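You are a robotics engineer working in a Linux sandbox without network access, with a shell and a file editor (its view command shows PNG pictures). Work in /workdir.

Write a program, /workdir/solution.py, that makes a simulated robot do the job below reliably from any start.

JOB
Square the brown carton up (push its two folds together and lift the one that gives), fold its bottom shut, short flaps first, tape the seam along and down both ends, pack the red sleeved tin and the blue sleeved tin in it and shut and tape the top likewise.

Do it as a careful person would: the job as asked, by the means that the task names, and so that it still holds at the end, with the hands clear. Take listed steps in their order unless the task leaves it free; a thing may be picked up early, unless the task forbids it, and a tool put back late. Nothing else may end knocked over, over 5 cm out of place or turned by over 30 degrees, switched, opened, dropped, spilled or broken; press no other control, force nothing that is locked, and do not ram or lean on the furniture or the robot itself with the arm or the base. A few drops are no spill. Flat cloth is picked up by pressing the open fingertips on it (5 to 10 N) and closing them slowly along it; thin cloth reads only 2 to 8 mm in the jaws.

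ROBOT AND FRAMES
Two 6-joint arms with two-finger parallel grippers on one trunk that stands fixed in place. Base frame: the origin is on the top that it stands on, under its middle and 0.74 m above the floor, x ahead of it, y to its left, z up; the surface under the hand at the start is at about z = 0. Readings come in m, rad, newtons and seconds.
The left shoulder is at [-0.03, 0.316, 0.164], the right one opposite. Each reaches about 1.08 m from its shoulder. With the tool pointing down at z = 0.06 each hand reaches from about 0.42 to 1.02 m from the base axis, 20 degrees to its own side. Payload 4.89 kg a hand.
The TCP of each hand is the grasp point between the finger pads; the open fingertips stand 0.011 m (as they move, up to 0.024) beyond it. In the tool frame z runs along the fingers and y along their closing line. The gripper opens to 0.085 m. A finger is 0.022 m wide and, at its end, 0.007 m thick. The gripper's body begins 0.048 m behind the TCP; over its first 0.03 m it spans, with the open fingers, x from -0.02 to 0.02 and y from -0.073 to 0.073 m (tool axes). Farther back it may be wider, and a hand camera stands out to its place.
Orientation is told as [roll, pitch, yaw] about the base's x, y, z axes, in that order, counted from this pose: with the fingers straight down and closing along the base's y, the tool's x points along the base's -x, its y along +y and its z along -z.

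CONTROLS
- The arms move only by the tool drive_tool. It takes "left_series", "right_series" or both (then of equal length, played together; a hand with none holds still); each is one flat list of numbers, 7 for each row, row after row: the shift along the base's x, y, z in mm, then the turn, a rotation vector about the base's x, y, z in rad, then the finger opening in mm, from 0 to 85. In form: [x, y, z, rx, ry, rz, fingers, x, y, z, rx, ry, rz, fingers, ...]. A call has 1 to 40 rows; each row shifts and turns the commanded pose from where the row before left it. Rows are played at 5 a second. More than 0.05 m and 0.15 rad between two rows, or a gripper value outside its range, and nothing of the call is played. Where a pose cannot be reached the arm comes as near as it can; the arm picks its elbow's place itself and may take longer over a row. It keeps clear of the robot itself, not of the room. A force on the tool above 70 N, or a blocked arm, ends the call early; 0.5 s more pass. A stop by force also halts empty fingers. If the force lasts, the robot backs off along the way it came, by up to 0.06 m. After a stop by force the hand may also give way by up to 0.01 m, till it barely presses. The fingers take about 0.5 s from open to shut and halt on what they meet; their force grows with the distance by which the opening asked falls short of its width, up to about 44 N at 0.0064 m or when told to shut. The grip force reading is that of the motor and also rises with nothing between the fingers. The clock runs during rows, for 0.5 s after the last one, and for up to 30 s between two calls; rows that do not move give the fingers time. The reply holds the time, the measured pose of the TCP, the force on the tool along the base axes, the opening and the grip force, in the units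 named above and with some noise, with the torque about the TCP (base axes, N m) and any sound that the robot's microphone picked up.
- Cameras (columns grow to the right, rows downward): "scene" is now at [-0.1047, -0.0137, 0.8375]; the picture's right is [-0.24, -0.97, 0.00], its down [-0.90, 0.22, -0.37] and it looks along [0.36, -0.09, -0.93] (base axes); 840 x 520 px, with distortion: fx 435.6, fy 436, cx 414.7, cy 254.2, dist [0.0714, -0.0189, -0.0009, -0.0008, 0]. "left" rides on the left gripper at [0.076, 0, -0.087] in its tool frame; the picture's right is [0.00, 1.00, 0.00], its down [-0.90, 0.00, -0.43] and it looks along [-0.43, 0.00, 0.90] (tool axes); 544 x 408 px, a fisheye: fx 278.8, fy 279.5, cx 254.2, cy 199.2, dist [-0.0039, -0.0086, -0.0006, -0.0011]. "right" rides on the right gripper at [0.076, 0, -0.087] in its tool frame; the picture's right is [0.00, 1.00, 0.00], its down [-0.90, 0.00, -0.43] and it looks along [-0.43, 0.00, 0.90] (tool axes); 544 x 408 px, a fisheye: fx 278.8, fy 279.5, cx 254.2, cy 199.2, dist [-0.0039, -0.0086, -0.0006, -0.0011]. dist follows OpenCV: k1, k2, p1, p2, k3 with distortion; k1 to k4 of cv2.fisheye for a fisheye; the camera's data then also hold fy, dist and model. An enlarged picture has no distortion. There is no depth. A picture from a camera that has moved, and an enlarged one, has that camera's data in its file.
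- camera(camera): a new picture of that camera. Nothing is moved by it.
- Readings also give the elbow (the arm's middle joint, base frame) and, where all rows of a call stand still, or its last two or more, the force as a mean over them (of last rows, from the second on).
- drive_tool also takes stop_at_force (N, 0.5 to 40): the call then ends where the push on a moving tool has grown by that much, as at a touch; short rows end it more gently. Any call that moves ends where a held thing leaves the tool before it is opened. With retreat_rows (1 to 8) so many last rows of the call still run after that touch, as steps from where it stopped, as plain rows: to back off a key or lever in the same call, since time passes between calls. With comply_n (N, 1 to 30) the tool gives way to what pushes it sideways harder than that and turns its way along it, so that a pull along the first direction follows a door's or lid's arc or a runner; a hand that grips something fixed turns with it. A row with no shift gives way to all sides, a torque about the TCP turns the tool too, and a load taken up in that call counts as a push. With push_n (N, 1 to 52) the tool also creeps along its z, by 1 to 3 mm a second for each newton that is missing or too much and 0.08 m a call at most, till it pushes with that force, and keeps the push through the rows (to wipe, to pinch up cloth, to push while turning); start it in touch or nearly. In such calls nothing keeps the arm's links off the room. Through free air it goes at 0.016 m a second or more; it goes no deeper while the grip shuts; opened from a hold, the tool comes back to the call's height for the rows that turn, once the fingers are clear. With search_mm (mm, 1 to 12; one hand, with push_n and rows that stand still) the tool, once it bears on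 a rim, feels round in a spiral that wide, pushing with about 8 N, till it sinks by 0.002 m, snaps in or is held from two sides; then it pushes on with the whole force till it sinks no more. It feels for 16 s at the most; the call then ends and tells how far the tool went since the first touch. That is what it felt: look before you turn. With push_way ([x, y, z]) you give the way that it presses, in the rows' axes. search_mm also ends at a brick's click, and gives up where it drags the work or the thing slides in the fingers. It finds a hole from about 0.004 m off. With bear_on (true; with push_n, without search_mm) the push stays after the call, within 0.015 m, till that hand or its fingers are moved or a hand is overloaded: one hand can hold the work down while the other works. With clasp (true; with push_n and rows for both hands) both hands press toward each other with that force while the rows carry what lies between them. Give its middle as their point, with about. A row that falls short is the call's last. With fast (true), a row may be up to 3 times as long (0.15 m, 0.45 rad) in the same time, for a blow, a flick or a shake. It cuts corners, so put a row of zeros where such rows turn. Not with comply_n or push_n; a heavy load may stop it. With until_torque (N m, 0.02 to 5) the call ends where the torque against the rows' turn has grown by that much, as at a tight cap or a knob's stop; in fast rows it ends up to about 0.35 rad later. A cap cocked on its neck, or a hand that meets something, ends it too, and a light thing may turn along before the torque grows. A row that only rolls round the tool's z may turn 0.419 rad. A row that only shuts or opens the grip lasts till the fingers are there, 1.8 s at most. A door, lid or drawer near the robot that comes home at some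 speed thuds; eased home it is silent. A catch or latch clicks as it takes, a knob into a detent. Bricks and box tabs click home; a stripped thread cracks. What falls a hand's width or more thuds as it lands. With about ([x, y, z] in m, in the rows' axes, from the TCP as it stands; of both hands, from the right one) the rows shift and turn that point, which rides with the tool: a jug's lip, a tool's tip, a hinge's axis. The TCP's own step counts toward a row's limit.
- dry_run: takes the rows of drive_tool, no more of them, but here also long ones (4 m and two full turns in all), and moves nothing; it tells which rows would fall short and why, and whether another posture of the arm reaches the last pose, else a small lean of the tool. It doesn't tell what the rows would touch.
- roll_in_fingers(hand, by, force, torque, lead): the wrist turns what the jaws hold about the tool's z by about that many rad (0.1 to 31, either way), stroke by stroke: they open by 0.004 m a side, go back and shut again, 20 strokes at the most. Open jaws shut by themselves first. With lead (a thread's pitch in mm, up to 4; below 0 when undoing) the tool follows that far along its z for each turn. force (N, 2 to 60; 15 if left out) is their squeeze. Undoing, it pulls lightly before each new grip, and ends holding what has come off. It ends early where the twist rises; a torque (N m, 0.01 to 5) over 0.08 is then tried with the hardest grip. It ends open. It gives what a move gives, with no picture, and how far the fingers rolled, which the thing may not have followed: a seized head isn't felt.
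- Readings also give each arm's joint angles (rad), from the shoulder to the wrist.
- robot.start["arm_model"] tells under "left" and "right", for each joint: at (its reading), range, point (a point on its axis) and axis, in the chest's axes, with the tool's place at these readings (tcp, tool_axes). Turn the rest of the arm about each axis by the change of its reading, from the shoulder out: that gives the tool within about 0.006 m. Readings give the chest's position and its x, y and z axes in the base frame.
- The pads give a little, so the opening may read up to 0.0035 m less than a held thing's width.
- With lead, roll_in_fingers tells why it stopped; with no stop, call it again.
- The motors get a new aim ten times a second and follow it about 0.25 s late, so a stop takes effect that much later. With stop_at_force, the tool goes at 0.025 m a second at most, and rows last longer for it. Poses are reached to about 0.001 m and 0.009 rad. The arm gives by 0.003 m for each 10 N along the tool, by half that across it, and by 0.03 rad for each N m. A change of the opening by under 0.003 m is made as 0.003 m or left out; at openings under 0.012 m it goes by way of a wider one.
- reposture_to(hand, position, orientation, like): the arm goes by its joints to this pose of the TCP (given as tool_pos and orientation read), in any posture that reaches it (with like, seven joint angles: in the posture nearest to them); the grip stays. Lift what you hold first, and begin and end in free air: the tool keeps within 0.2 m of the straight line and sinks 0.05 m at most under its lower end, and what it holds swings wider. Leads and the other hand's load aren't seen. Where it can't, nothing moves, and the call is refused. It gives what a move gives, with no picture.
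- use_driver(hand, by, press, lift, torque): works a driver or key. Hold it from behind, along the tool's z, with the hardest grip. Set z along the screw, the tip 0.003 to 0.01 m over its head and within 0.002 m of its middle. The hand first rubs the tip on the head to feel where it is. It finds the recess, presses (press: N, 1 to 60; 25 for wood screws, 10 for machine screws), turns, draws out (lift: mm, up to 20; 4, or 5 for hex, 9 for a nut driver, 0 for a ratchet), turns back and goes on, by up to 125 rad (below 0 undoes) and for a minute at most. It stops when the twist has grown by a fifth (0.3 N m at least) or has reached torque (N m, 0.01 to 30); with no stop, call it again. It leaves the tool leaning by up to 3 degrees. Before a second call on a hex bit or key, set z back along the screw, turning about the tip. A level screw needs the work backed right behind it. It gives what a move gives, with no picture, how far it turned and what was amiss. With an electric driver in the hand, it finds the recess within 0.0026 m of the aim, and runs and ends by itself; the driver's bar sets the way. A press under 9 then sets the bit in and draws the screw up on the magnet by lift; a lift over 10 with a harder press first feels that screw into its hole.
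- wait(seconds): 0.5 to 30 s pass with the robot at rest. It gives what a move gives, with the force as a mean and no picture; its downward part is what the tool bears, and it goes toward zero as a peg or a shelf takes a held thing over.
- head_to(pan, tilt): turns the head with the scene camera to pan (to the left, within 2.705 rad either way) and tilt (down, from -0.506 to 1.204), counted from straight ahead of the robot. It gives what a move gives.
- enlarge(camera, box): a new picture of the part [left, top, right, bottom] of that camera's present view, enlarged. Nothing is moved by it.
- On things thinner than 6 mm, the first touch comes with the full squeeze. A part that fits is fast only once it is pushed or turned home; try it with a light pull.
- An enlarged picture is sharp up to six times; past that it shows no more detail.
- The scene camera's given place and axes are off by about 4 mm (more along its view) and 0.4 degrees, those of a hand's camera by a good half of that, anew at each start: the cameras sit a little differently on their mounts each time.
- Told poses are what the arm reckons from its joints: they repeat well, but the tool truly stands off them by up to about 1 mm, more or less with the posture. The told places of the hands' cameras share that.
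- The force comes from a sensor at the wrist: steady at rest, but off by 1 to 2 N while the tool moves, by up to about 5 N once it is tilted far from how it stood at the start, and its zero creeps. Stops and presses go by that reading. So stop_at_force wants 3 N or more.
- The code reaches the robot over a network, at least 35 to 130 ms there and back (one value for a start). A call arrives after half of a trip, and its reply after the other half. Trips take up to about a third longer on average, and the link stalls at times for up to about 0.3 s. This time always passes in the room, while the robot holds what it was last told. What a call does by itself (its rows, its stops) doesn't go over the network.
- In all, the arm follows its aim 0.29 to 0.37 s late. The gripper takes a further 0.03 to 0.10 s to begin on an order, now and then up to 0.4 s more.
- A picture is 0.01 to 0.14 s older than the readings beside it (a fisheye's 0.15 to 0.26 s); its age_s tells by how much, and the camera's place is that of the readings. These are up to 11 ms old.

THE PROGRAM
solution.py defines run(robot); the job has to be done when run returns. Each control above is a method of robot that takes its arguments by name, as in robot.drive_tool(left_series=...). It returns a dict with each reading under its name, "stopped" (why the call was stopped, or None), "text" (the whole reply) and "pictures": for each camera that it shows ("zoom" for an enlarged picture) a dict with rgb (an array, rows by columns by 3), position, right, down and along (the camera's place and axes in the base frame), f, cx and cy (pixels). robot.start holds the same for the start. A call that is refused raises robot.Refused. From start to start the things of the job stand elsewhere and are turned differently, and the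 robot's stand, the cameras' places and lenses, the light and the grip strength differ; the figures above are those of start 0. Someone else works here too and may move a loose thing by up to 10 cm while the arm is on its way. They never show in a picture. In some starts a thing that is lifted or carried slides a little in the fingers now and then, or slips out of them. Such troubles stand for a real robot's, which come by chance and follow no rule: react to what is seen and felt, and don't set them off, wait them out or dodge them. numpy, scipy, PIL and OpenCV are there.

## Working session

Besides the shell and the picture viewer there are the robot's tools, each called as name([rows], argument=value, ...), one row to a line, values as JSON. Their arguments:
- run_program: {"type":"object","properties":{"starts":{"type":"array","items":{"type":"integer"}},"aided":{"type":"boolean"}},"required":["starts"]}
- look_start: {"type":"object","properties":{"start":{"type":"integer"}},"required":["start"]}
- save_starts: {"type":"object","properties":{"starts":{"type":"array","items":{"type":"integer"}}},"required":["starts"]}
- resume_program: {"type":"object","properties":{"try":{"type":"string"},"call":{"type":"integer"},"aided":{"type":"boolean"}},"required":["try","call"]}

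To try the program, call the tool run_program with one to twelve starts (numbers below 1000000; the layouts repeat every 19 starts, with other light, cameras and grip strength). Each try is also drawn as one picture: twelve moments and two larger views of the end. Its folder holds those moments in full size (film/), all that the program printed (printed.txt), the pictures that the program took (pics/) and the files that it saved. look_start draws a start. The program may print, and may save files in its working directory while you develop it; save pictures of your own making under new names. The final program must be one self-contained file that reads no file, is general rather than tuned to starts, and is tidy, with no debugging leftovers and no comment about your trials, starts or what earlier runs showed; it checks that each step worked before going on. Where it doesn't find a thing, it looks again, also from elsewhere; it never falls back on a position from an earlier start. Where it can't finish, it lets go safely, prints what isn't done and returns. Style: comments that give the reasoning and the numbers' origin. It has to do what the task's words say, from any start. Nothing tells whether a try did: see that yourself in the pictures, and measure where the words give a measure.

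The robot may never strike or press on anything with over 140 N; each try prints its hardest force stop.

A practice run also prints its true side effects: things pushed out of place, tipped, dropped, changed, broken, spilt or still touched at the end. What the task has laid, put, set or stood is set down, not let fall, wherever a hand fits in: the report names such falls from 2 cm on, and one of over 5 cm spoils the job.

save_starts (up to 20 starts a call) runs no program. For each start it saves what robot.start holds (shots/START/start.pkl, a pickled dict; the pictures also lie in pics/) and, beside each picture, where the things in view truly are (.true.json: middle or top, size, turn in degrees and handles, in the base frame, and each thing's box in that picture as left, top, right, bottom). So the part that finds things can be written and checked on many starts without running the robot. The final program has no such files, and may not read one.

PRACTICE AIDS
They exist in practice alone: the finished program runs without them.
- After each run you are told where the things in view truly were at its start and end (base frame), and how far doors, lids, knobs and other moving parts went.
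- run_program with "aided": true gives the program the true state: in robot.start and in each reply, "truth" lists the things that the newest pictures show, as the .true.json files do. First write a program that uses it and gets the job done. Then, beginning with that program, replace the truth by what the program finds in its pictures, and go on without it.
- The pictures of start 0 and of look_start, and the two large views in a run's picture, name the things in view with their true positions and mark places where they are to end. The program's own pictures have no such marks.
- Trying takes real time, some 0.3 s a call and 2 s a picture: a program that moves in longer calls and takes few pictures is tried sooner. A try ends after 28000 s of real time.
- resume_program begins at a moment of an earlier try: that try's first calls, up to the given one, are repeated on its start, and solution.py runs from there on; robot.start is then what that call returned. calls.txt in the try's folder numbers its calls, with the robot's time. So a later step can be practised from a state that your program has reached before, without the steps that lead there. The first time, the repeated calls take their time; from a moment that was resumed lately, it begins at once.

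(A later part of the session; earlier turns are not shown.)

```bash
cd /workdir; sed -n 560,860p src/e_job.py
```

```text
        self.box = None        # once the carton has been opened
        self.shapes = []       # what else may have become of the box since it was last seen
        self.squaring_site = self.rolling_site = self.folding_site = self.turning_site = self.sense = None
        self.reserved = {}     # for each loose thing, the balls of the planned moves that it had better be clear of
        self.homes = {}        # where each lay when it was first taken
        self.shoved = False
        self.flaps_clear = {}  # for each end of the box, where that is known better than by sight

    # ---- keeping track

    def set_place(self, name, place):
        self.places[name] = place
        self.cell.blocks[name] = blocks_of(name, place)

    def forget(self, name):
        self.places.pop(name, None)
        self.cell.blocks.pop(name, None)

    def set_box(self, box, *shapes):
        self.box, self.shapes = box, list(shapes)
        self.cell.blocks["box"] = box.blocks() if box else []

    @staticmethod
    def holds(arm, name):
        return WIDTHS[name][0] < arm.width < WIDTHS[name][1]

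    def home(self, name):
        return self.homes.get(name, self.places[name])

    def missing(self):
        return [name for name in BALLS if name not in self.places and name not in self.packed]

    def look_around(self):
        """Take the arms out of the way and see where everything is now."""
        if set(self.missing()) & set(TINS) and self.box and self.box.upper_end == 1:
            self.cell.travel(self.plan.worker, self.plan.packing(self.box, 1).poses[0], OPEN)
            self.packed |= self.eyes.tins_in(self.box, self.plan.worker)
        picture = self.eyes.look()
        if self.box and "carton" in self.places:   # has it opened?
            box, score = find_box(picture, [self.box, *self.shapes], self.cell.clutter)
            if score > BOX_FOUND + 0.05 and box.angle > 15:
                self.forget("carton")
            self.set_box(None if "carton" in self.places else box)
        lost = self.missing()
        for name in sorted(self.places, key=lambda name: name != "gun"):
            place, score = find_again(picture, name, self.places)
            if score > FOUND:   # else it is hidden, and a hand's camera will check before it is taken
                self.set_place(name, self.eyes.flat_carton(place) if name == "carton" else place)
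            elif name == "carton":
                lost.append(name)
        if self.box:
            self.look_at_box(picture)
        for name, place in self.eyes.find_things(lost, self.places)[0].items() if lost else ():
            self.set_place(name, place)

    def look_at_box(self, picture):
        box, close_up = self.eyes.box(picture, [self.box, *self.shapes])
        self.set_box(box)
        if box.flat_ends != box.shut and shows_tape(close_up, box, -1, 0):
            with suppress(Trouble):   # without room for a look at the far wall, the rest has to do
                self.cell.begin(self.plan.peeking(box))
                if not shows_tape(self.eyes.hand_picture(self.left), box, 1):
                    return
            self.set_box(Box(box.frame, box.flat_ends))

    def notice_move(self):
        """Look past the arms whether the carton has been moved. If so, note where it seems to be."""
        picture = self.eyes.glance()
        if self.box:
            box, score = find_box(picture, [self.box, *self.shapes], self.cell.clutter, BOX_PLAIN)
            if score > BOX_FOUND + 0.05 and not is_near(box.frame, self.box.frame, 0.016, 7):
                self.set_box(box, self.box, *self.shapes)
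                return True
        else:
            place, score = find_again(picture, "carton", self.places)
            if score > FOUND and not is_near(place, self.places["carton"], 0.012, 4):
                self.set_place("carton", place)
                return True

    def check_in_place(self):
        """Someone may have moved the carton while the arms were on their way."""
        self.eyes.check("carton", self.box.frame if self.box else self.places["carton"], self.notice_move)

    def let_go(self):
        """After a mishap: free the hands, and set down what one of them still holds."""
        cell = self.cell
        for arm in cell.arms:
            arm.aim = arm.tool
            if arm.side not in self.held or not self.holds(arm, self.held[arm.side][0]):
                self.open(arm, min(arm.width + 0.016, OPEN))
        self.notice_move()
        cell.withdraw()
        for arm in [arm for arm in cell.arms if arm.side in self.held]:
            name, grip, origin = self.held[arm.side]
            spots = shifted(origin, np.array(sorted(product(sweep(-0.12, 0.12, 0.02), sweep(-0.12, 0.12, 0.02), [0]), key=np.linalg.norm)))
            room = np.minimum(self.plan.floor_room(spots, BALLS[name]), self.plan.handling(arm, name, spots, grip))
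            self.put(arm, spots[np.minimum(room, 0.004).argmax()])

    # ---- loose things

    def pick(self, arm, name, grips):
        """Grip a loose thing by the best of the grips."""
        cell, place = self.cell, self.places[name]
        move = cell.choose(arm, [Move(reaching(place, grip), grip) for grip in grips], JAWS[name], work=name)
        cell.begin(move)
        self.forget(name)   # it has to be searched for unless it shows here
        self.set_place(name, self.eyes.loose_thing(name, {**self.places, name: place}, arm))
        if not is_near(self.places[name], place, 0.02, 12):
            raise Trouble(f"the {name} is not where it was")
        above, tool, _ = reaching(self.places[name], move.way)
        cell.drive({arm: [above, blend(above, tool, 0.4)]})
        cell.drive({arm: [tool]}, 0.006, guard=12)
        cell.grip(arm, SHUT)
        if not self.holds(arm, name):
            raise Trouble(f"the fingers missed the {name}")
        self.homes.setdefault(name, self.places[name])
        return move.way

    def lift(self, arm, name, grip):
        self.held[arm.side], arm.load = (name, grip, self.places[name]), load_of(name, grip)
        self.forget(name)
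        self.cell.drive({arm: [raised(arm.aim, 0.05)]}, 0.015)

    def open(self, arm, opening):
        self.held.pop(arm.side, None)
        arm.load = NO_LOAD
        self.cell.grip(arm, opening)

    def leave(self, arm, name, place, grip):
        """Let go of a thing that is on the table, and take the hand off it."""
        self.open(arm, JAWS[name] if name == "gun" else arm.width + 0.016)
        self.set_place(name, place)
        self.cell.drive({arm: [lined_up(arm.aim, grip)]}, 0.025)

    def put(self, arm, place):
        """Set a held thing down on the table."""
        name, grip, _ = self.held[arm.side]
        self.cell.travel(arm, raised(place @ grip, 0.05))
        self.cell.lower(arm, place @ grip, 15, 0.035)
        self.leave(arm, name, place, grip)

    def is_parked(self, name):
        return name in self.packed or name in self.parked and is_near(self.places[name], self.parked[name], 0.012, 10)

    def park_tins(self):
        """Move each tin that is in the way, or that the worker cannot take as it has to for packing."""
        for name in sorted([name for name in TINS if not self.is_parked(name)], key=lambda name: -self.places[name][0, 3]):
            spots = self.plan.tin_spots(name, self.places[name], self.folding_site, self.reserved[name])
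            if spots and not self.move_tin(name, spots):
                return self.drag(name, self.plan.freeing(name, self.places[name], TIN_GRIPS))
            self.parked[name] = self.places[name]

    def move_tin(self, name, spots):
        """Carry a tin to one of the spots, if a hand has room to grip it."""
        for grips in TIN_GRIPS, HIGH_GRIPS:
            try:
                move = self.plan.carrying(self.cell.arms, name, self.places[name], grips, spots)
            except Trouble:
                continue
            spot, grip = move.way
            self.lift(move.arm, name, self.pick(move.arm, name, [grip]))
            self.put(move.arm, spot)
            return True

    def move_gun(self, move):
        """Take the gun to a spot, sliding it if there is a way: lifted flat, it pivots in a weak grip."""
        arm, (spot, grip) = move.arm, move.way
        self.pick(arm, "gun", [grip])
        way = self.plan.sliding(arm, self.places["gun"], grip, spot)
        if way:
            self.cell.drive({arm: way}, 0.015, 0.08)
            self.leave(arm, "gun", spot, grip)
        else:
            self.lift(arm, "gun", grip)
            arm.load = drooping(arm.load)
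            self.put(arm, spot)

    def gun_is_at_hand(self):
        return self.plan.handling(self.plan.worker, "gun", [self.places["gun"]], self.plan.taping_grip)[0] > 0.002

    def gun_is_home(self):
        return is_near(self.places["gun"], self.home("gun"), 0.03, 18)

    def gun_is_aside(self):
        return self.gun_is_home() or clear_of(self.reserved["gun"], "gun", self.places["gun"]) > 0

    def fetch_gun(self):
        """Lay the gun where the worker can take it for taping; if it has fallen into a corner, draw it out first."""
        try:
            move = self.plan.fetching(self.places["gun"], self.home("gun"), self.reserved["gun"])
        except Trouble:
            return self.drag("gun", self.plan.freeing("gun", self.places["gun"], GUN_GRIPS))
        self.move_gun(move)

    def return_gun(self):
        """Lay the gun back, as near to where it lay as an arm has room; by way of a handier spot if need be."""
        steps = sorted(product((0, 0.015, -0.015), (0, 0.015, -0.015), (0, 10, -10)), key=np.count_nonzero)
        try:
            move = self.plan.carrying(self.cell.arms, "gun", self.places["gun"], GUN_GRIPS, shifted(self.home("gun"), np.array(steps)))
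        except Trouble:
            return self.fetch_gun()
        self.move_gun(move)

    # ---- making room

    def survey(self):
        for name, place in self.eyes.survey().items():
            self.set_place(name, place)

    def choose_sites(self):
        """Decide where each step is done. The tins are left out of that: they will make way."""
        plan, gun, flat = self.plan, self.places["gun"], self.places["carton"]
        with plan.supposing(without=["carton", *TINS]):
            try:
                self.folding_site, taping = plan.folding_site(gun)
            except Trouble:   # there is no room between the arms
                plan.give_work_to(self.right)
                self.folding_site, taping = plan.folding_site(gun)
            (self.turning_site, self.sense), turning = plan.turning_site(self.folding_site)
            (self.squaring_site, slide), squaring = plan.squaring_site(flat, self.folding_site, plan.squaring_sites())
            if least_room(*squaring) < ENOUGH:   # search more finely round there
                nearby = shifted(self.squaring_site, np.array(list(product(sweep(-0.012, 0.012, 0.006), sweep(-0.012, 0.012, 0.006), sweep(-4, 4, 2)))))
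                (self.squaring_site, slide), squaring = plan.squaring_site(flat, self.folding_site, nearby)
            self.rolling_site = lying_box(self.squaring_site @ pose(X * slide))
            self.reserved["gun"] = swept(*taping[:-1], *turning)
            with plan.supposing(box=upside_down(self.folding_site).roofed()):
                fetching = plan.fetching(gun, gun, self.reserved["gun"])
        self.reserved.update(dict.fromkeys(TINS, swept(*taping[:-1], *turning, *squaring, fetching)))

    @staticmethod
    def will_do(place, site, moves_of):
        """Whether a place has room for the moves that are to be made there; at the site itself any room has to do."""
        with suppress(Trouble):
            return least_room(*moves_of()) > (0 if is_at(place, site) else 0.006)

    def carton_is_placed(self):
        flat = self.places.get("carton")
        return self.box or self.will_do(flat, self.squaring_site, lambda: self.plan.squaring_site(flat, self.folding_site)[1])

    def drag_carton(self):
        self.drag("carton", self.plan.dragging(self.places["carton"], self.squaring_site))

    def drag(self, name, move):
        """Press the fingertips on a thing and draw it over the table; rubber holds better on it than wood does."""
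        cell, arm, poses = self.cell, move.arm, move.poses
        cell.begin(move)
        self.check_in_place()
        unloaded = arm.force
        cell.lower(arm, raised(poses[1], 0.002), 12)
        cell.press(arm, -Z, 18, 0.0003, unloaded)
        sunk = arm.aim[2, 3] - poses[1][2, 3]
        self.set_place(name, move.way)
        cell.drive({arm: [raised(tool, sunk) for tool in poses[1:-1]]}, 0.012, 0.05, settle=True)
        cell.drive({arm: poses[-1:]}, 0.02)

    def box_is_placed(self, moves_of, site):
        ground = self.box.ground()
        return is_near(ground, site(), 0.025, 10) and self.will_do(ground, site(), lambda: moves_of(self.box))

    def steer(self, site):
        """Slide the standing box to a site by a flap. If none stands up, or no hand has room for that, clasp it."""
        cell, box, goal = self.cell, self.box, site()
        try:
            move = self.plan.steering(box, goal)
        except Trouble:
            with suppress(Trouble):
                pair = self.plan.rolling(box, Y, 0, goal)
                return self.clasp(pair)
            goal = blend(box.ground(), goal, 0.5)
            move = self.plan.steering(box, goal)
        cell.begin(move)
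        self.check_in_place()
        self.pinch(move)
        self.set_box(box.but(frame=goal @ inverse(box.ground()) @ box.frame), box)
        cell.play([move], 2, -1, 0.01, 0.06)
        cell.grip(move.arm, 0.02)
        cell.play([move], -1, None, 0.02)

    def pinch(self, move):
        """Go to a move's second pose and grip a flap there; in two steps, so that the box is not jerked."""
        self.cell.play([move], 1, 2, 0.008, guard=6)
        self.cell.grip(move.arm, 0.012)
        self.cell.grip(move.arm, SHUT)
        if not 0.001 < move.arm.width < 0.007:
            raise Trouble("the fingers missed the flap")

    # ---- squaring and turning

    def square(self):
        """Push the folds together, lift the one that gives, and fold it past square so that it stays."""
        cell, left, right = self.cell, self.left, self.right
        flat, first = (self.box.frame @ inverse(lying_box(np.eye(4)).frame), self.box.angle) if self.box else (self.places["carton"], 2)
        slide = 0 if self.box else self.plan.squaring_site(flat, self.folding_site)[0][1]   # a carton that has stayed half open is finished where it is
        slid = flat @ pose(X * slide)

        def arc(frame, start, end, gap, lift):
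            return [giving_fold_hand(frame, angle, gap, lift) for angle in sweep(start, end, 5)]

        fixed, giving = self.plan.together(*self.plan.squaring(flat, slide, first))
        cell.begin(fixed, giving)
        self.check_in_place()
```

```bash
cd /workdir; sed -n 860,1153p src/e_job.py
```

```text
        self.check_in_place()
        cell.drive({left: [fixed_fold_hand(flat, 0.012)], right: arc(flat, first, first, 0.012, -0.0007)}, 0.008, guard=15, settle=True)
        unloaded, box = right.force, lying_box(slid)
        self.set_box(box, *[box.but(angle=angle) for angle in range(84, 10, -6)])
        cell.drive({left: [fixed_fold_hand(flat, -0.002)], right: arc(flat, first, first, -0.002, -0.0007)}, 0.002, settle=True)
        if first < 15:   # from about 12 N on, the fold rises with the fingertips
            cell.press(right, -flat[:3, 0], 16, 0.0004, unloaded)
            squeeze = (right.aim - giving_fold_hand(flat, first, 0, -0.0007))[:3, 3] @ flat[:3, 0]
            cell.drive({right: arc(flat, first, 15, squeeze, -0.0007)}, 0.003, settle=True)
            if (right.force - unloaded) @ flat[:3, 0] < 5:
                raise Trouble("the fingertips slipped off the fold")
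        start = np.clip(first, 30, 75)
        cell.drive({right: arc(flat, start, max(start, 60), -0.002, 0.001)}, 0.008)
        cell.drive({left: [fixed_fold_hand(slid, -0.002)], right: [pose((slid - flat)[:3, 3]) @ right.aim]}, 0.008)
        # The left fingers lean out of the rising wall's way; then the right ones, which now sit in the
        # notch of their fold, hold the box down alone.
        cell.drive({left: [fixed_fold_hand(slid, 0.003, 0.0095, 25)], right: arc(slid, max(start, 65), 90, 0, -0.001)}, 0.012)
        cell.drive({right: arc(slid, 90, 90, 0, -0.005)}, 0.002)
        cell.drive({left: [fixed_fold_hand(slid, 0.015, 0.012, 25), *fixed.poses[-2:]]}, 0.015)
        cell.fold_back(left)
        # The creases spring back by about 45 degrees, less the longer they are held.
        cell.drive({right: [giving_fold_hand(slid, angle, 0, -0.004 * (135 - angle) / 45) for angle in sweep(95, 135, 5)]}, 0.01)
        cell.wait(5)
        cell.drive({right: arc(slid, 130, 80, 0, 0.001) + arc(slid, 80, 80, 0.02, 0.04)}, 0.012)

    def roll(self, axis, sense, start, end):
        """Roll the box a quarter turn, on its way to `end`; if there is more room for that, shift it to `start` first."""
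        is_away = (np.abs(shift_to(self.box, axis, start)) > [0.012, 0.012, 5]).any()
        ways = [(sense, end), (0, start)][:1 + is_away]
        self.clasp(self.plan.best(ways, lambda way: self.plan.rolling(self.box, axis, *way), "to clasp the box")[1])

    def clasp(self, pair):
        """Take the box between both hands and carry it through their moves."""
        cell, box = self.cell, self.box
        cell.begin(*pair)
        self.check_in_place()
        cell.play(pair, 1, 2, 0.02, settle=True)
        turner = max(pair, key=lambda move: move.opening)
        arm, pivot = turner.arm, cell.other(turner.arm)
        outward = unit((turner.poses[1] - turner.poses[2])[:3, 3])
        unloaded, untwisted, apart_force = arm.force, arm.torque, arm.force - pivot.force
        cell.play(pair, 2, 3, 0.003, settle=True)
        if (arm.force - pivot.force - apart_force) @ outward / 2 < 1.5:
            raise Trouble("the hands missed the box")
        # On one fingertip alone the box would lag far behind the turn, so the hand tilts until both bear.
        tips, axis, tilts = fingertip(arm.aim[:3, :3], turner.opening, -outward), np.cross(arm.aim[:3, 1], outward), []
        while len(tilts) < 8 and len(set(tilts)) < 2:
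            push = arm.force - unloaded
            tipping = (arm.torque - untwisted - np.cross(arm.aim[:3, :3] @ tips, push)) @ axis
            if abs(tipping) < 0.04 + 0.012 * abs(push @ outward):   # 0.04 N m is the sensor's noise
                break
            tilts.append(0.7 * np.sign(tipping))
            cell.drive({arm: [placed(tips, apply(arm.aim, tips), turn(axis, tilts[-1]) @ arm.aim[:3, :3])]}, settle=True)
        turner.poses = list(turner.poses @ inverse(turner.poses[2]) @ arm.aim)
        self.set_box(box.but(frame=pair[0].way), box)
        for first, last, step in ((3, -3, 0.015), (-3, -1, 0.005), (-1, None, 0.02)):
            cell.play(pair, first, last, step)

    def stand_bottom_up(self):
        self.roll(X, -1, self.rolling_site.frame, half_way(self.rolling_site, self.folding_site))

    def lay_on_end(self):
        self.roll(Y, self.sense * np.sign(self.box.frame[:3, 0] @ self.turning_site[:3, 0]), self.turning_site, self.turning_site)

    def stand_upright(self):
        self.roll(Y, np.sign(self.box.frame[2, 0]), self.turning_site, self.turning_site)

    # ---- flaps

    def long_flaps_are_clear(self):
        """A long flap that leans in by over 2 degrees is in the way of the short ones' corners."""
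        return self.flaps_clear.get(self.box.upper_end, max(self.box.folded[2:]) < 2)

    def spread_long_flaps(self):
        """Bend the long flaps out by 20 degrees; they spring back to about 6."""
        cell, box, pair = self.cell, self.box, self.plan.spreading(self.box)
        cell.begin(*pair)
        self.check_in_place()
        cell.play(pair, 1, 2, 0.008, guard=6)
        self.set_box(box.but(folded=box.folded[:2] + (-6, -6)))
        cell.play(pair, 2, None, 0.008, guard=15)
        self.flaps_clear[box.upper_end] = True

    def fold_short_flaps(self):
        """Fold the short flaps well past flat; they spring back to about 65 degrees."""
        cell, box, pair = self.cell, self.box, self.plan.short_folding(self.box)
        cell.begin(*pair)
        self.check_in_place()
        cell.play(pair, 1, 2, 0.008, guard=6)
        self.set_box(box.but(folded=(65, 65) + box.folded[2:]), box)
        self.flaps_clear[box.upper_end] = False   # if another try is needed, they were not
        cell.play(pair, 2, 4, 0.005, guard=9)   # a crease takes 4 N; further on, a flap may also rub along the long ones
        cell.play(pair, 4, -3, 0.005, guard=20)
        cell.wait(2)
        cell.play(pair, -3, None, 0.015)

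    def fold_long_flaps(self):
        """Fold the long flaps over the short ones; they spring back to about 52 degrees.

        A long flap would jam on the edge of a short one that stands up, so the right hand holds both
        short flaps down until a long one covers them. Its crease takes more force than the table's
        friction holds, so the left hand pinches that flap and turns it, which also keeps the box in place.
        """
        cell, box, left, right = self.cell, self.box, self.left, self.right
        pinch, hold, first, second = self.plan.long_folding(box)
        cell.begin(pinch, hold)
        self.check_in_place()
        self.pinch(pinch)
        cell.drive({right: [raised(hold.poses[1], 0.045)]}, 0.02)
        cell.lower(right, hold.poses[1], 15)
        self.shapes = [box.but(folded=box.folded[:2] + (52, 52))]
        cell.play([pinch], 2, -3, 0.006, 0.07)
        cell.play([hold], 0, 1, 0.02)
        for move in first, second:
            cell.begin(move, staying=cell.other(move.arm))
            unloaded = move.arm.force
            cell.play([move], 1, 2, 0.02)
            cell.play([move], 2, -3, 0.005, guard=15)
            cell.press(move.arm, -Z, 10, 0.0003, unloaded)
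            if move is first:
                cell.play([pinch], -3, -1, 0.006, 0.07)
                cell.grip(left, 0.02)
                cell.play([pinch], -1, None, 0.015)
        cell.play([first, second], -3, None, 0.015)

    # ---- tape

    def tape(self):
        """One strip up the near end wall, along the seam and down the far end wall, cut there."""
        cell, box, plan = self.cell, self.box, self.plan
        worker, helper = plan.worker, plan.helper
        ground, top, spot = plan.taping_frame(box), box.top(), self.places["gun"]
        wall, over = OUTER[0] + ROLLER_RADIUS, top + ROLLER_RADIUS
        grip = self.pick(worker, "gun", [plan.taping_grip])
        self.lift(worker, "gun", grip)

        def tool(along, height, tilt, push=0 * Z):
            """The tool pose for the roller there, advanced by as much as arm and grip give under `push`."""
            gun = ground @ gun_pose(along, height, tilt)
            lever, push = apply(gun, ROLLER) - apply(gun, grip[:3, 3]), ground[:3, :3] @ push
            return pose(0.0003 * push + 0.04 * np.cross(np.cross(lever, push), lever)) @ gun @ grip

        def roller():
            return apply(inverse(ground) @ worker.tool @ inverse(grip), ROLLER)

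        def stroke(way, *stations):
            """Roll through stations (along, height, tilt, force), pressing that way; return the aim's last offset."""
            offset, direction = np.eye(4), ground[:3, :3] @ way
            for *where, force in stations:
                goal = tool(*where, force * way)
                cell.drive({worker: [offset @ goal]}, 0.005, settle=True)
                cell.press(worker, direction, force, (goal - tool(*where))[:3, 3] @ direction / force, unloaded)
                offset = pose((worker.aim - goal)[:3, 3])
            return offset

        def hold_down(move):
            free = helper.force
            cell.drive({helper: [raised(move.poses[1], -0.004)]}, 0.008, settle=True)
            cell.press(helper, -Z, 16, 0.0003, free)

        # The gun goes to the box by the shortest way. That arm then hides the box from the head, so the
        # presses that follow have to tell whether it is still there.
        cell.travel(worker, tool(-wall - 0.04, top - LEG, START_TILT))
        grip = self.eyes.grip_on_gun(worker, grip)
        if not is_near(grip, plan.taping_grip, 0.012, 10):   # farther, and the pads are no longer full on the handle
            raise Trouble("the gun has slid in the fingers")
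        _, ahead, behind = plan.taping(box, grip)
        cell.begin(ahead, staying=worker)
        hold_down(ahead)
        cell.drive({worker: [tool(-wall - 0.015, top - LEG - 0.002, START_TILT)]}, 0.008, settle=True)
        self.shapes = [box.but(folded=box.folded[:2] + (angle, angle)) for angle in (90, 52)]
        unloaded, cell.heard = worker.force, ""
        # The tape takes from 4 N on. The grip bears 0.9 N m, which sets the forces that go with each tilt.
        stroke(X, *[(-wall, top - depth, START_TILT, 5.7) for depth in (LEG + 0.002, 0.03, 0.006)])
        ground = ground @ pose(X * (roller()[0] + wall - 0.002))   # where the wall was felt; the pads gave 2 mm
        cell.drive({worker: [tool(-wall + 0.009, over + 0.004, START_TILT), tool(-0.095, over + 0.004, START_TILT)]}, 0.003)
        offset = stroke(-Z, (-0.095, over, START_TILT, 11), (-0.07, over, START_TILT + 5, 11))
        if "rip" not in cell.heard:
            raise Trouble("no tape is coming off the roll")
        grip = pose(-X * offset[2, 3]) @ grip   # the hand sits that much nearer the nose than it seemed
        cell.play([ahead], 0, 1, 0.02)
        cell.fold_back(helper)
        offset = stroke(-Z, (-0.05, over, 16, 11), (-0.02, over, 24, 10), (0.02, over, 32, 9), (0.06, over, 40, 8))
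        cell.blocks["box"] = box.body()
        cell.begin(behind, staying=worker)
        hold_down(behind)
        # Pushed down on the edge, the roller would wedge there and shove the box, so it goes round it free.
        cell.drive({worker: [offset @ tool(0.098, over, END_TILT, -7 * Z), tool(wall - 0.007, over - 0.003, END_TILT),
                           tool(wall + 0.002, over - 0.009, END_TILT), tool(wall + 0.007, top - 0.012, END_TILT)]}, 0.004, settle=True)
        unloaded = worker.force   # the sensor's zero has shifted with the tilt
        offset = stroke(-X, (wall, top - 0.012, END_TILT, 3), *[(wall, top - depth, END_TILT, 5.7) for depth in (0.012, 0.03, LEG)])
        for tilt in sweep(46, CUT_TILT, 2):   # standing the gun up brings its blade to the tape
            cell.drive({worker: [offset @ tool(wall, top - LEG, tilt, -4.7 * X)]}, 0.005, 0.03)
            if "snap" in cell.heard:
                break
        cell.drive({worker: [tool(wall + 0.03, top - LEG, tilt)]}, 0.008)
        cell.play([behind], 0, 1, 0.02)
        cell.blocks["box"] = box.blocks()
        self.put(worker, spot)

    # ---- packing

    def pack(self, name, corner):
        """Lay a tin lengthwise in one half of the box."""
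        cell, worker = self.cell, self.plan.worker
        above, inside, aside, down = self.plan.packing(self.box, corner).poses[:4]
        self.lift(worker, name, self.pick(worker, name, PACKING_GRIPS))
        cell.travel(worker, above)
        self.check_in_place()
        self.shoved = False   # if this tin finds no room, the other one is pushed once more
        cell.drive({worker: [inside, aside]}, 0.008, 0.05, guard=8)
        cell.lower(worker, down, 12)
        self.open(worker, worker.width + 0.008)
        cell.drive({worker: [aside, inside, above]}, 0.015, 0.08)

    def shove(self):
        """Push the first tin to its wall with shut fingers, which makes room for the other one."""
        cell, worker = self.cell, self.plan.worker
        above, inside, _, _, *push = self.plan.packing(self.box, 1).poses
        cell.travel(worker, above, SHUT)
        self.check_in_place()
        cell.drive({worker: [inside, *push]}, 0.008, 0.04, guard=10)
        cell.drive({worker: [inside, above]}, 0.015, 0.08)
        self.shoved = True

    # ---- the whole

    def steps(self):
        """Each step's name and stages. A stage is a test and the action that makes it hold; the last one is the step itself."""
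        tins = (lambda: all(map(self.is_parked, TINS))), self.park_tins
        gun_aside = self.gun_is_aside, self.return_gun

        def placed_for(moves_of):
            return partial(self.box_is_placed, moves_of), self.steer

        def closing(name, end):
            return [(f"fold the {name}'s short flaps", tins, gun_aside, placed_for(self.plan.closing),
                     (self.long_flaps_are_clear, self.spread_long_flaps), (lambda: min(self.box.folded[:2]) > 45, self.fold_short_flaps)),
                    (f"fold the {name}'s long flaps", tins, gun_aside, placed_for(self.plan.long_folding),
                     (lambda: min(self.box.folded[2:]) > 40, self.fold_long_flaps)),
                    (f"tape the {name}", tins, placed_for(self.plan.taping), (self.gun_is_at_hand, self.fetch_gun),
                     (lambda: end in self.box.shut, self.tape))]

        def packing(name, corner, *stages):
            return (f"pack the {name}", tins, gun_aside, placed_for(lambda box: [self.plan.packing(box, corner)]), *stages,
                    (lambda: name in self.packed, partial(self.pack, name, corner)))

        return [("square the carton", tins, (self.carton_is_placed, self.drag_carton), (lambda: self.box and self.box.angle > 80, self.square)),
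                ("stand it bottom up", tins, (lambda: self.box.upper_end == -1, self.stand_bottom_up)),
                *closing("bottom", -1),
                ("turn the box over", tins, gun_aside, (lambda: self.box.upper_end > -1, self.lay_on_end), (lambda: self.box.upper_end == 1, self.stand_upright)),
                packing("red tin", 1), packing("blue tin", -1, (lambda: self.shoved, self.shove)),
                *closing("top", 1),
                ("put the tape gun back", (self.gun_is_home, self.return_gun))]

    def accomplish(self, stages):
        """Act on the first stage that does not hold and look at the outcome, until the last one holds.

        A preparation that will not come right is left at that: the step may have room all the same.
        """
        tries = Counter()
        while not stages[-1][0]():
            action = next((action for holds, action in stages if tries[action] < TRIES and not holds()), None)
            if action is None:
                raise Trouble(f"it did not work in {TRIES} tries")
            tries[action] += 1
            self.attempt(action)

    def attempt(self, action):
        """Act and look at the outcome. After a mishap in either, let go and look again."""
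        for _ in range(TRIES):
            try:
                action()
                return self.look_around()
            except (Trouble, self.cell.robot.Refused) as trouble:
                print(f"Letting go and looking again: {trouble}.")
                action = self.let_go
        raise Trouble("the mishaps do not end")


def run(robot):
    job = Job(robot)
    steps = job.steps()
    try:
        job.survey()
        job.choose_sites()
        while steps:
            job.accomplish(steps[0][1:])
            print(f"Done: {steps.pop(0)[0]}.")
    except (Trouble, robot.Refused) as trouble:
        print(f"Giving up: {trouble}. Not done: {', '.join(step[0] for step in steps)}.")
        with suppress(Trouble, robot.Refused):
            job.let_go()
            job.cell.fold_back(*job.cell.arms)
```

```bash
cd /workdir; sed -n 274,336p src/e_job.py; cat dev/kmock.py; diff /tmp/src_079/e_job.py src/e_job.py | grep -n "steer\|flat_ends" 
```

```text
            with self.supposing(carton=[(np.array([giving.way for _, giving in pairs]), UPPER_WALL)]):
                return np.min([self.cell.rate(arm, moves, 0.05, work="carton") for arm, moves in zip(self.cell.arms, zip(*pairs))], 0)

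        ends = np.array([site @ pose(X * slide) for site, slide in candidates])
        leaning_over = footprint(FIXED_FOLD - CLUTTER_HEIGHT, INNER[0], FLAT_HALF_WIDTH)   # what it covers when it is folded past square
        room = np.min([in_parts(arms_room, candidates, AT_ONCE), self.floor_room(ends, leaning_over, ["mounts", "carton"]),
                       self.floor_room([site for site, _ in candidates], CARTON_POINTS, ["mounts", "carton"]) + 0.003], 0)
        # Best of all it stays where it is, and ends near the folding site.
        cost = [0.3 * norm(end[:3, 3] - folding_site[:3, 3]) + 0.1 * abs(slide) + 0.04 * (site is not flat)
                + 0.1 * norm(site[:3, 3] - flat[:3, 3]) for end, (site, slide) in zip(ends, candidates)]
        order = np.argsort(cost - 6 * np.minimum(room, PLENTY))

        def moves_of(k):
            box = lying_box(ends[k])
            with self.supposing(without=["carton"]):
                fixed, giving = self.together(*self.squaring(*candidates[k]))
                rolls = self.rolling(box, X, -1, half_way(box, folding_site))
                fixed.moved = laid_out([blend(flat, candidates[k][0], share) for share in (0.5, 1)] + [ends[k]], CARTON_POINTS)
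                return [fixed, giving, *rolls, self.steering(Box(rolls[0].way), folding_site)]

        chosen, moves = self.best(order[room[order] > 0], moves_of, "to square the carton", 100)
        return candidates[chosen], moves

    # ---- moves

    def closing(self, box):
        """All moves that pack the standing box, if it has a bottom, and shut its upper end."""
        turned = box.but(frame=self.for_taping(box.frame))
        moves = [*self.taping(turned), *self.short_folding(box), *self.long_folding(box)]
        moves += self.rolling(box, Y, 0, turned.frame) if self.swivel else []
        return moves + [self.packing(box, corner) for corner in (1, -1) if box.shut]

    @staticmethod
    def squaring(flat, slide, first=2):
        """The outlines of both hands' moves in squaring from this angle on, the carton sliding lengthwise between them."""
        slid = flat @ pose(X * slide)
        stations = [(flat, max(first, angle)) for angle in (0, 0, 48, 58)] + [(slid, max(first, angle)) for angle in (65, 90, 105, 135)]
        fixed = [fixed_fold_hand(flat, 0.012, 0.06), fixed_fold_hand(flat, 0.012), *[fixed_fold_hand(frame, 0) for frame, _ in stations[2:5]],
                 *[fixed_fold_hand(slid, gap, height, 25) for gap, height in ((0.003, 0.0095), (0.05, 0.06), (0.05, 0.15))]]
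        giving = [giving_fold_hand(flat, first, 0.012, 0.05), giving_fold_hand(flat, first, 0.012, 0),
                  *[giving_fold_hand(frame, angle, 0, 0) for frame, angle in stations[2:]]]
        return Move(fixed), Move(giving, [frame @ pose(2 * INNER[1] * (X * cos(angle) + Z * sin(angle))) for frame, angle in stations])

    def together(self, fixed, giving):
        """Rate the two moves of squaring. The upper wall rises to the height of the arms' shoulders."""
        with self.supposing(without=["box"], carton=[(np.array(giving.way), UPPER_WALL)]):
            self.cell.choose(self.right, [giving], 0.05, work="carton")   # the left hand leaves when the walls are upright
            return self.cell.choose(self.left, [fixed], 0.05, work="carton", beside=giving.balls[:6]), giving

    def sliding(self, arm, place, grip, goal):
        """A hand's poses that slide the gun over the table; none if things are in the way."""
        def room_at(places):
            room = self.floor_room(places, GUN_BALLS, ["gun"]) + 0.002   # its balls are that much too large
            joints, reached = arm.solve(places @ grip)
            free = reached & (room > 0)
            room[free] = np.minimum(room[free], self.cell.arm_room(arm, joints[free], HANDLE_WIDTH, NO_LOAD, "gun")[1])
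            return room * free

        with suppress(Trouble):
            move = Move(roomiest_way(room_at, place, goal) @ grip)
            return move.poses if self.cell.rate(arm, [move], HANDLE_WIDTH, work="gun")[0] > -0.004 else None

    def dragging(self, flat, site):
# kinematic mock of the whole job on true layouts: kmock.py K [K..]
import sys,time,pickle,io,contextlib,traceback
sys.path.insert(0,'/workdir/dev')
import lay, xlib
src=''.join(open('/workdir/src/'+f).read() for f in('a_geo.py','b_arm.py','c_things.py','e_job.py'))
S=type(sys)('S'); exec(compile(src,'SRC','exec'),S.__dict__); import numpy as np
open('/tmp/SRC.py','w').write(src)
def true_map(k):
    dy,dx,th,B=lay.layout(k)
    P=np.stack(list(np.meshgrid(*[S.MAP_LOW[i]+S.MAP_STEP*np.arange(S.MAP_SHAPE[i]) for i in(0,1)],indexing='ij'))+[np.zeros(S.MAP_SHAPE)+0.003],-1)
    d=np.min([xlib.sdf(P,*b) for n,b in B.items()]+[P[...,1]-(dy-0.8),P[...,0]+0.12-dx],0)
    return np.maximum(d,0),{n:[B[n]] for n in('leaf','leaf2','wall')},th
class Rob:
    class Refused(Exception): pass
    def __init__(s,k):
        s.d=pickle.load(open(f'/workdir/shots/{k}/start.pkl','rb')); s.t=0; s.n=0; s.low=[]
        s.q={h:xlib.qof(s.d,h) for h in('left','right')}; s.M={h:xlib.fk(h,s.q[h]) for h in s.q}; s.w={h:0.085 for h in s.q}; s.start=s.reply(); s.held={}
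    def reply(s):
        r=dict(s.d,text='',stopped=None,heard='rip snap')
        for h in s.q: r[h+'_tool_pos']=list(s.M[h][:3,3]); r[h+'_orientation']=xlib.rpy(s.M[h]); r[h+'_joint angles']=xlib.q7(s.q[h]); r[h+'_grip_width']=s.w[h]
        return r
    def drive_tool(s,left_series=None,right_series=None,**kw):
        ser={h:np.reshape(v,(-1,7)) for h,v in(('left',left_series),('right',right_series)) if v is not None}; s.n+=1; s.t+=0.6; worst=(9,)
        for i in range(len(list(ser.values())[0])):
            s.t+=max(0.2,max(np.linalg.norm(v[i,:3]) for v in ser.values())/25*('stop_at_force' in kw))
            for h,v in ser.items():
                assert np.linalg.norm(v[i,:3])<=50 and np.linalg.norm(v[i,3:6])<=0.15 and 0<=v[i,6]<=85,v[i]
                s.M[h]=xlib.T(s.M[h][:3,3]+v[i,:3]/1000,xlib.Rot.from_rotvec(v[i,3:6]).as_matrix()@s.M[h][:3,:3]); s.w[h]=max(v[i,6]/1000,s.held.get(h,0))
                if v[i,6]>0: s.held.pop(h,0)
                q=xlib.ik(h,s.M[h]); c=xlib.clear(h,q,s.q['left' if h=='right' else 'right'],s.w[h])
                if np.abs(q-s.q[h]).max()>0.7: c=(-0.4,'jump%d'%np.abs(q-s.q[h]).argmax())
                s.q[h]=q; worst=min(worst,c+(h,))
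        if worst[0]<0: s.low.append((s.step,[f.name for f in traceback.extract_stack() if f.filename=='SRC'][-3:-1],worst))
        return s.reply()
    def wait(s,seconds): s.t+=seconds; return s.reply()
def go(k,seed=None):
    """seed: also move one thing by 10 cm at a random approach"""
    rob=Rob(k); places,bench,clutter=pickle.load(open('/workdir/dev/surv/%d.pkl'%k,'rb')); tall={'bench':bench}
    rng=np.random.default_rng(seed); when=[-1 if seed is None or seed>=1000 else rng.integers(0,24) if seed>=100 else seed]; notes=[]
    def disturb(name):
        when[0]-=1
        if when[0]!=-1: return
        c=job.cell
        for _ in range(500):
            a=rng.random()*6.283; step=np.array([[0.095*np.cos(a),0.095*np.sin(a),rng.uniform(-20,20)]])
            f0=job.box.frame if name=='box' else job.places[name]; mid=S.pose(S.X*S.FLAT_MIDDLE*(name=='carton')); f=S.shifted(f0@mid,step)[0]@np.linalg.inv(mid)
            pts=job.box.points() if name=='box' else S.CARTON_POINTS if name=='carton' else S.BALLS[name]
            if job.plan.floor_room([f],pts,[name]).min()>0.012:
                notes.append('MOVED %s in "%s" to %s'%(name,rob.step,np.round(f[:2,3],2).tolist()))
                if name=='box': job.set_box(job.box.but(frame=f))
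                else: job.set_place(name,f)
                return f
    class Eyes:
        def __init__(s,cell): s.cell=cell
        def survey(s):
            c=s.cell; c.blocks.update(tall); c.clutter=clutter
            c.drive({a:[S.raised(a.aim,0.42-a.aim[2,3])] for a in c.arms}); c.fold_back(*c.arms)
            return places
        def loose_thing(s,name,places,arm):
            job.set_place(name,places[name]); f=disturb(name)
            if f is None: rob.held[arm.side]=0.022 if name=='gun' else 0.057
            return places[name] if f is None else f
        def grip_on_gun(s,a,g): return g
    rooms={}
    if not hasattr(S.Cell,'begin0'): S.Cell.begin0=S.Cell.begin; S.Cell.grip0=S.Cell.grip; S.Cell.drive0=S.Cell.drive
    def begin(c,*m,**k): rooms[rob.step]=min(rooms.get(rob.step,1),*[x.room for x in m]); S.Cell.begin0(c,*m,**k)
    def grip(c,arm,op):
        fr=traceback.extract_stack()[-2].name
        if op==0 and fr=='pick': rob.held[arm.side]=0.022 if arm.opening<0.06 else 0.057
        if op==0 and fr=='pinch': rob.held[arm.side]=0.0036
        S.Cell.grip0(c,arm,op)
    def drive(c,paths,*a,**k):
        S.Cell.drive0(c,paths,*a,**k); fr=[f for f in traceback.extract_stack() if f.filename=='SRC']
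        f=next((f for f in fr if f.name in('clasp','square')),None)
        if f:   # forces as if in touch
            n=drive.count[f.lineno]=drive.count.get(f.lineno,0); line=src.split('\n')[f.lineno-1]
            if 'pair, 2, 3' in line or 'squeeze, -' in line: c.right.force=c.right.force+8*S.unit((c.right.tool-c.left.tool)[:3,3])
    drive.count={}
    S.Cell.begin=begin; S.Cell.grip=grip; S.Cell.drive=drive; S.Eyes=Eyes; S.Cell.press=lambda *a: None
    def check(j):
        if traceback.extract_stack()[-2].name!='let_go' and disturb('box' if j.box else 'carton') is not None: raise S.Trouble('moved')
    def look(j):
        j.packed|=set(j.missing())
        if seed is not None:   # things end a little off
            if j.box and j.shapes and np.abs(j.box.frame-j.shapes[0].frame).max()>1e-6 or j.box and 'carton' in j.places:
                j.box=j.box.but(frame=S.shifted(j.box.frame,rng.normal(0,[0.004,0.004,1.8])[None])[0])
            elif not j.box and np.abs(j.places['carton']-j.squaring_site).max()<1e-9: j.set_place('carton',S.shifted(j.places['carton'],rng.normal(0,[0.005,0.004,2.5])[None])[0])
        if j.box:
            j.forget('carton'); b=j.box
            if j.shapes and j.shapes[0].folded[2]>max(40,b.folded[2]+5): b=j.shapes[0]
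            j.set_box(b)
            if b.folded[2]>80:
                try: j.cell.begin(j.plan.peeking(b))
                except S.Trouble: notes.append('nopeek')
                j.set_box(S.Box(b.frame,b.shut+(b.upper_end,)))
        j.cell.fold_back(*j.cell.arms)
    S.Job.check_in_place=check; S.Job.notice_move=lambda j: None; S.Job.look_around=look
    if not hasattr(S.Planner,'sliding0'): S.Planner.sliding0=S.Planner.sliding
    def sliding(p,*a):
        r=S.Planner.sliding0(p,*a)
        if not r or len(r)>8: notes.append('gunway%d'%len(r or []))
        return r
    S.Planner.sliding=sliding; S.print=lambda m: notes.append(m[30:-1]) if 'moved' not in m and 'not where' not in m else None
    if not hasattr(S.Job,'lift0'): S.Job.lift0=S.Job.lift
    drops=[seed is not None and seed>=1000 and 1+seed%2]
    def lift(j,arm,name,grip):
        p0=j.places[name]; S.Job.lift0(j,arm,name,grip)
        if traceback.extract_stack()[-2].name!='tape': return
        drops[0]-=1
        if drops[0]: return
        for _ in range(2000):
            f=S.shifted(p0,np.array([[rng.uniform(-0.1,0.28),rng.uniform(-0.15,0.3),rng.uniform(-120,120)]]))[0]
            if j.plan.floor_room([f],S.BALLS['gun']).min()>-0.002: break
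        notes.append('DROP %s'%np.round(S.table_place(f),2).tolist()); j.open(arm,0.016); j.set_place('gun',f); raise S.Trouble('moved')
    S.Job.lift=lift
    job=S.Job(rob); job.flaps_clear={1:False,-1:False}; t0=time.time(); out=''; acts=[]; a0=job.attempt
    job.attempt=lambda a: (acts.append(getattr(a,'__name__','pack')),a0(a))
    try:
        for what,step in [('survey',job.survey),('plan',job.choose_sites)]+[(s[0],S.partial(job.accomplish,s[1:])) for s in job.steps()]:
            rob.step=what
            cache='/tmp/plan%d.pkl'%k; keys='taping_site turning_site sense squaring_site rolling_site reserved'.split()
            if what=='plan' and seed is not None: job.__dict__.update(pickle.load(open(cache,'rb'))); job.rolling_site=S.Box(job.rolling_site); continue
            step()
            if what=='plan':
                pickle.dump({**{x:getattr(job,x) for x in keys},'rolling_site':job.rolling_site.frame},open(cache,'wb')); P=lambda f: np.round(S.table_place(f),2).tolist()
                out+=' W%s S%s T%s%+d %.0fs'%(P(job.taping_site),P(job.squaring_site)+P(job.rolling_site.frame)[1:2],P(job.turning_site),job.sense,time.time()-t0)
        res='OK'
    except Exception as e:
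        res='FAIL %s: %r %s'%(what,e,[(f.name,f.lineno) for f in traceback.extract_tb(e.__traceback__) if f.filename=='SRC'][-3:])
    go.job=job
    print(k,'' if seed is None else seed,res,'sim %.0f cpu %.0f'%(rob.t,time.time()-t0),'n%d'%len(acts),{a:acts.count(a) for a in acts if acts.count(a)>2} or '',out.replace(', ',','),list(dict.fromkeys(notes)) or '',{k[-12:]:round(v*1000) for k,v in rooms.items() if v<0.006} or '',rob.low[:1] or '',flush=True)
if __name__=='__main__':
    for k in sys.argv[1:]: go(*map(int,k.split(':')))
113:<             return [*first, *second, *self.rolling(upside_down(site, (-1,)), Y, 0, place), self.steering(Box(second[0].way, (-1,)), site)]
116:>                     self.steering(Box(second[0].way, (-1,)), site)]
140:<                 return [fixed, giving, *rolls, self.steering(Box(rolls[0].way), taping_site)]
142:>                 return [fixed, giving, *rolls, self.steering(Box(rolls[0].way), folding_site)]
273:<     def steer(self):
276:<         if box.upper_end in box.flat_ends:   # no flap stands up to take it by
279:>     def steer(self, site):
```

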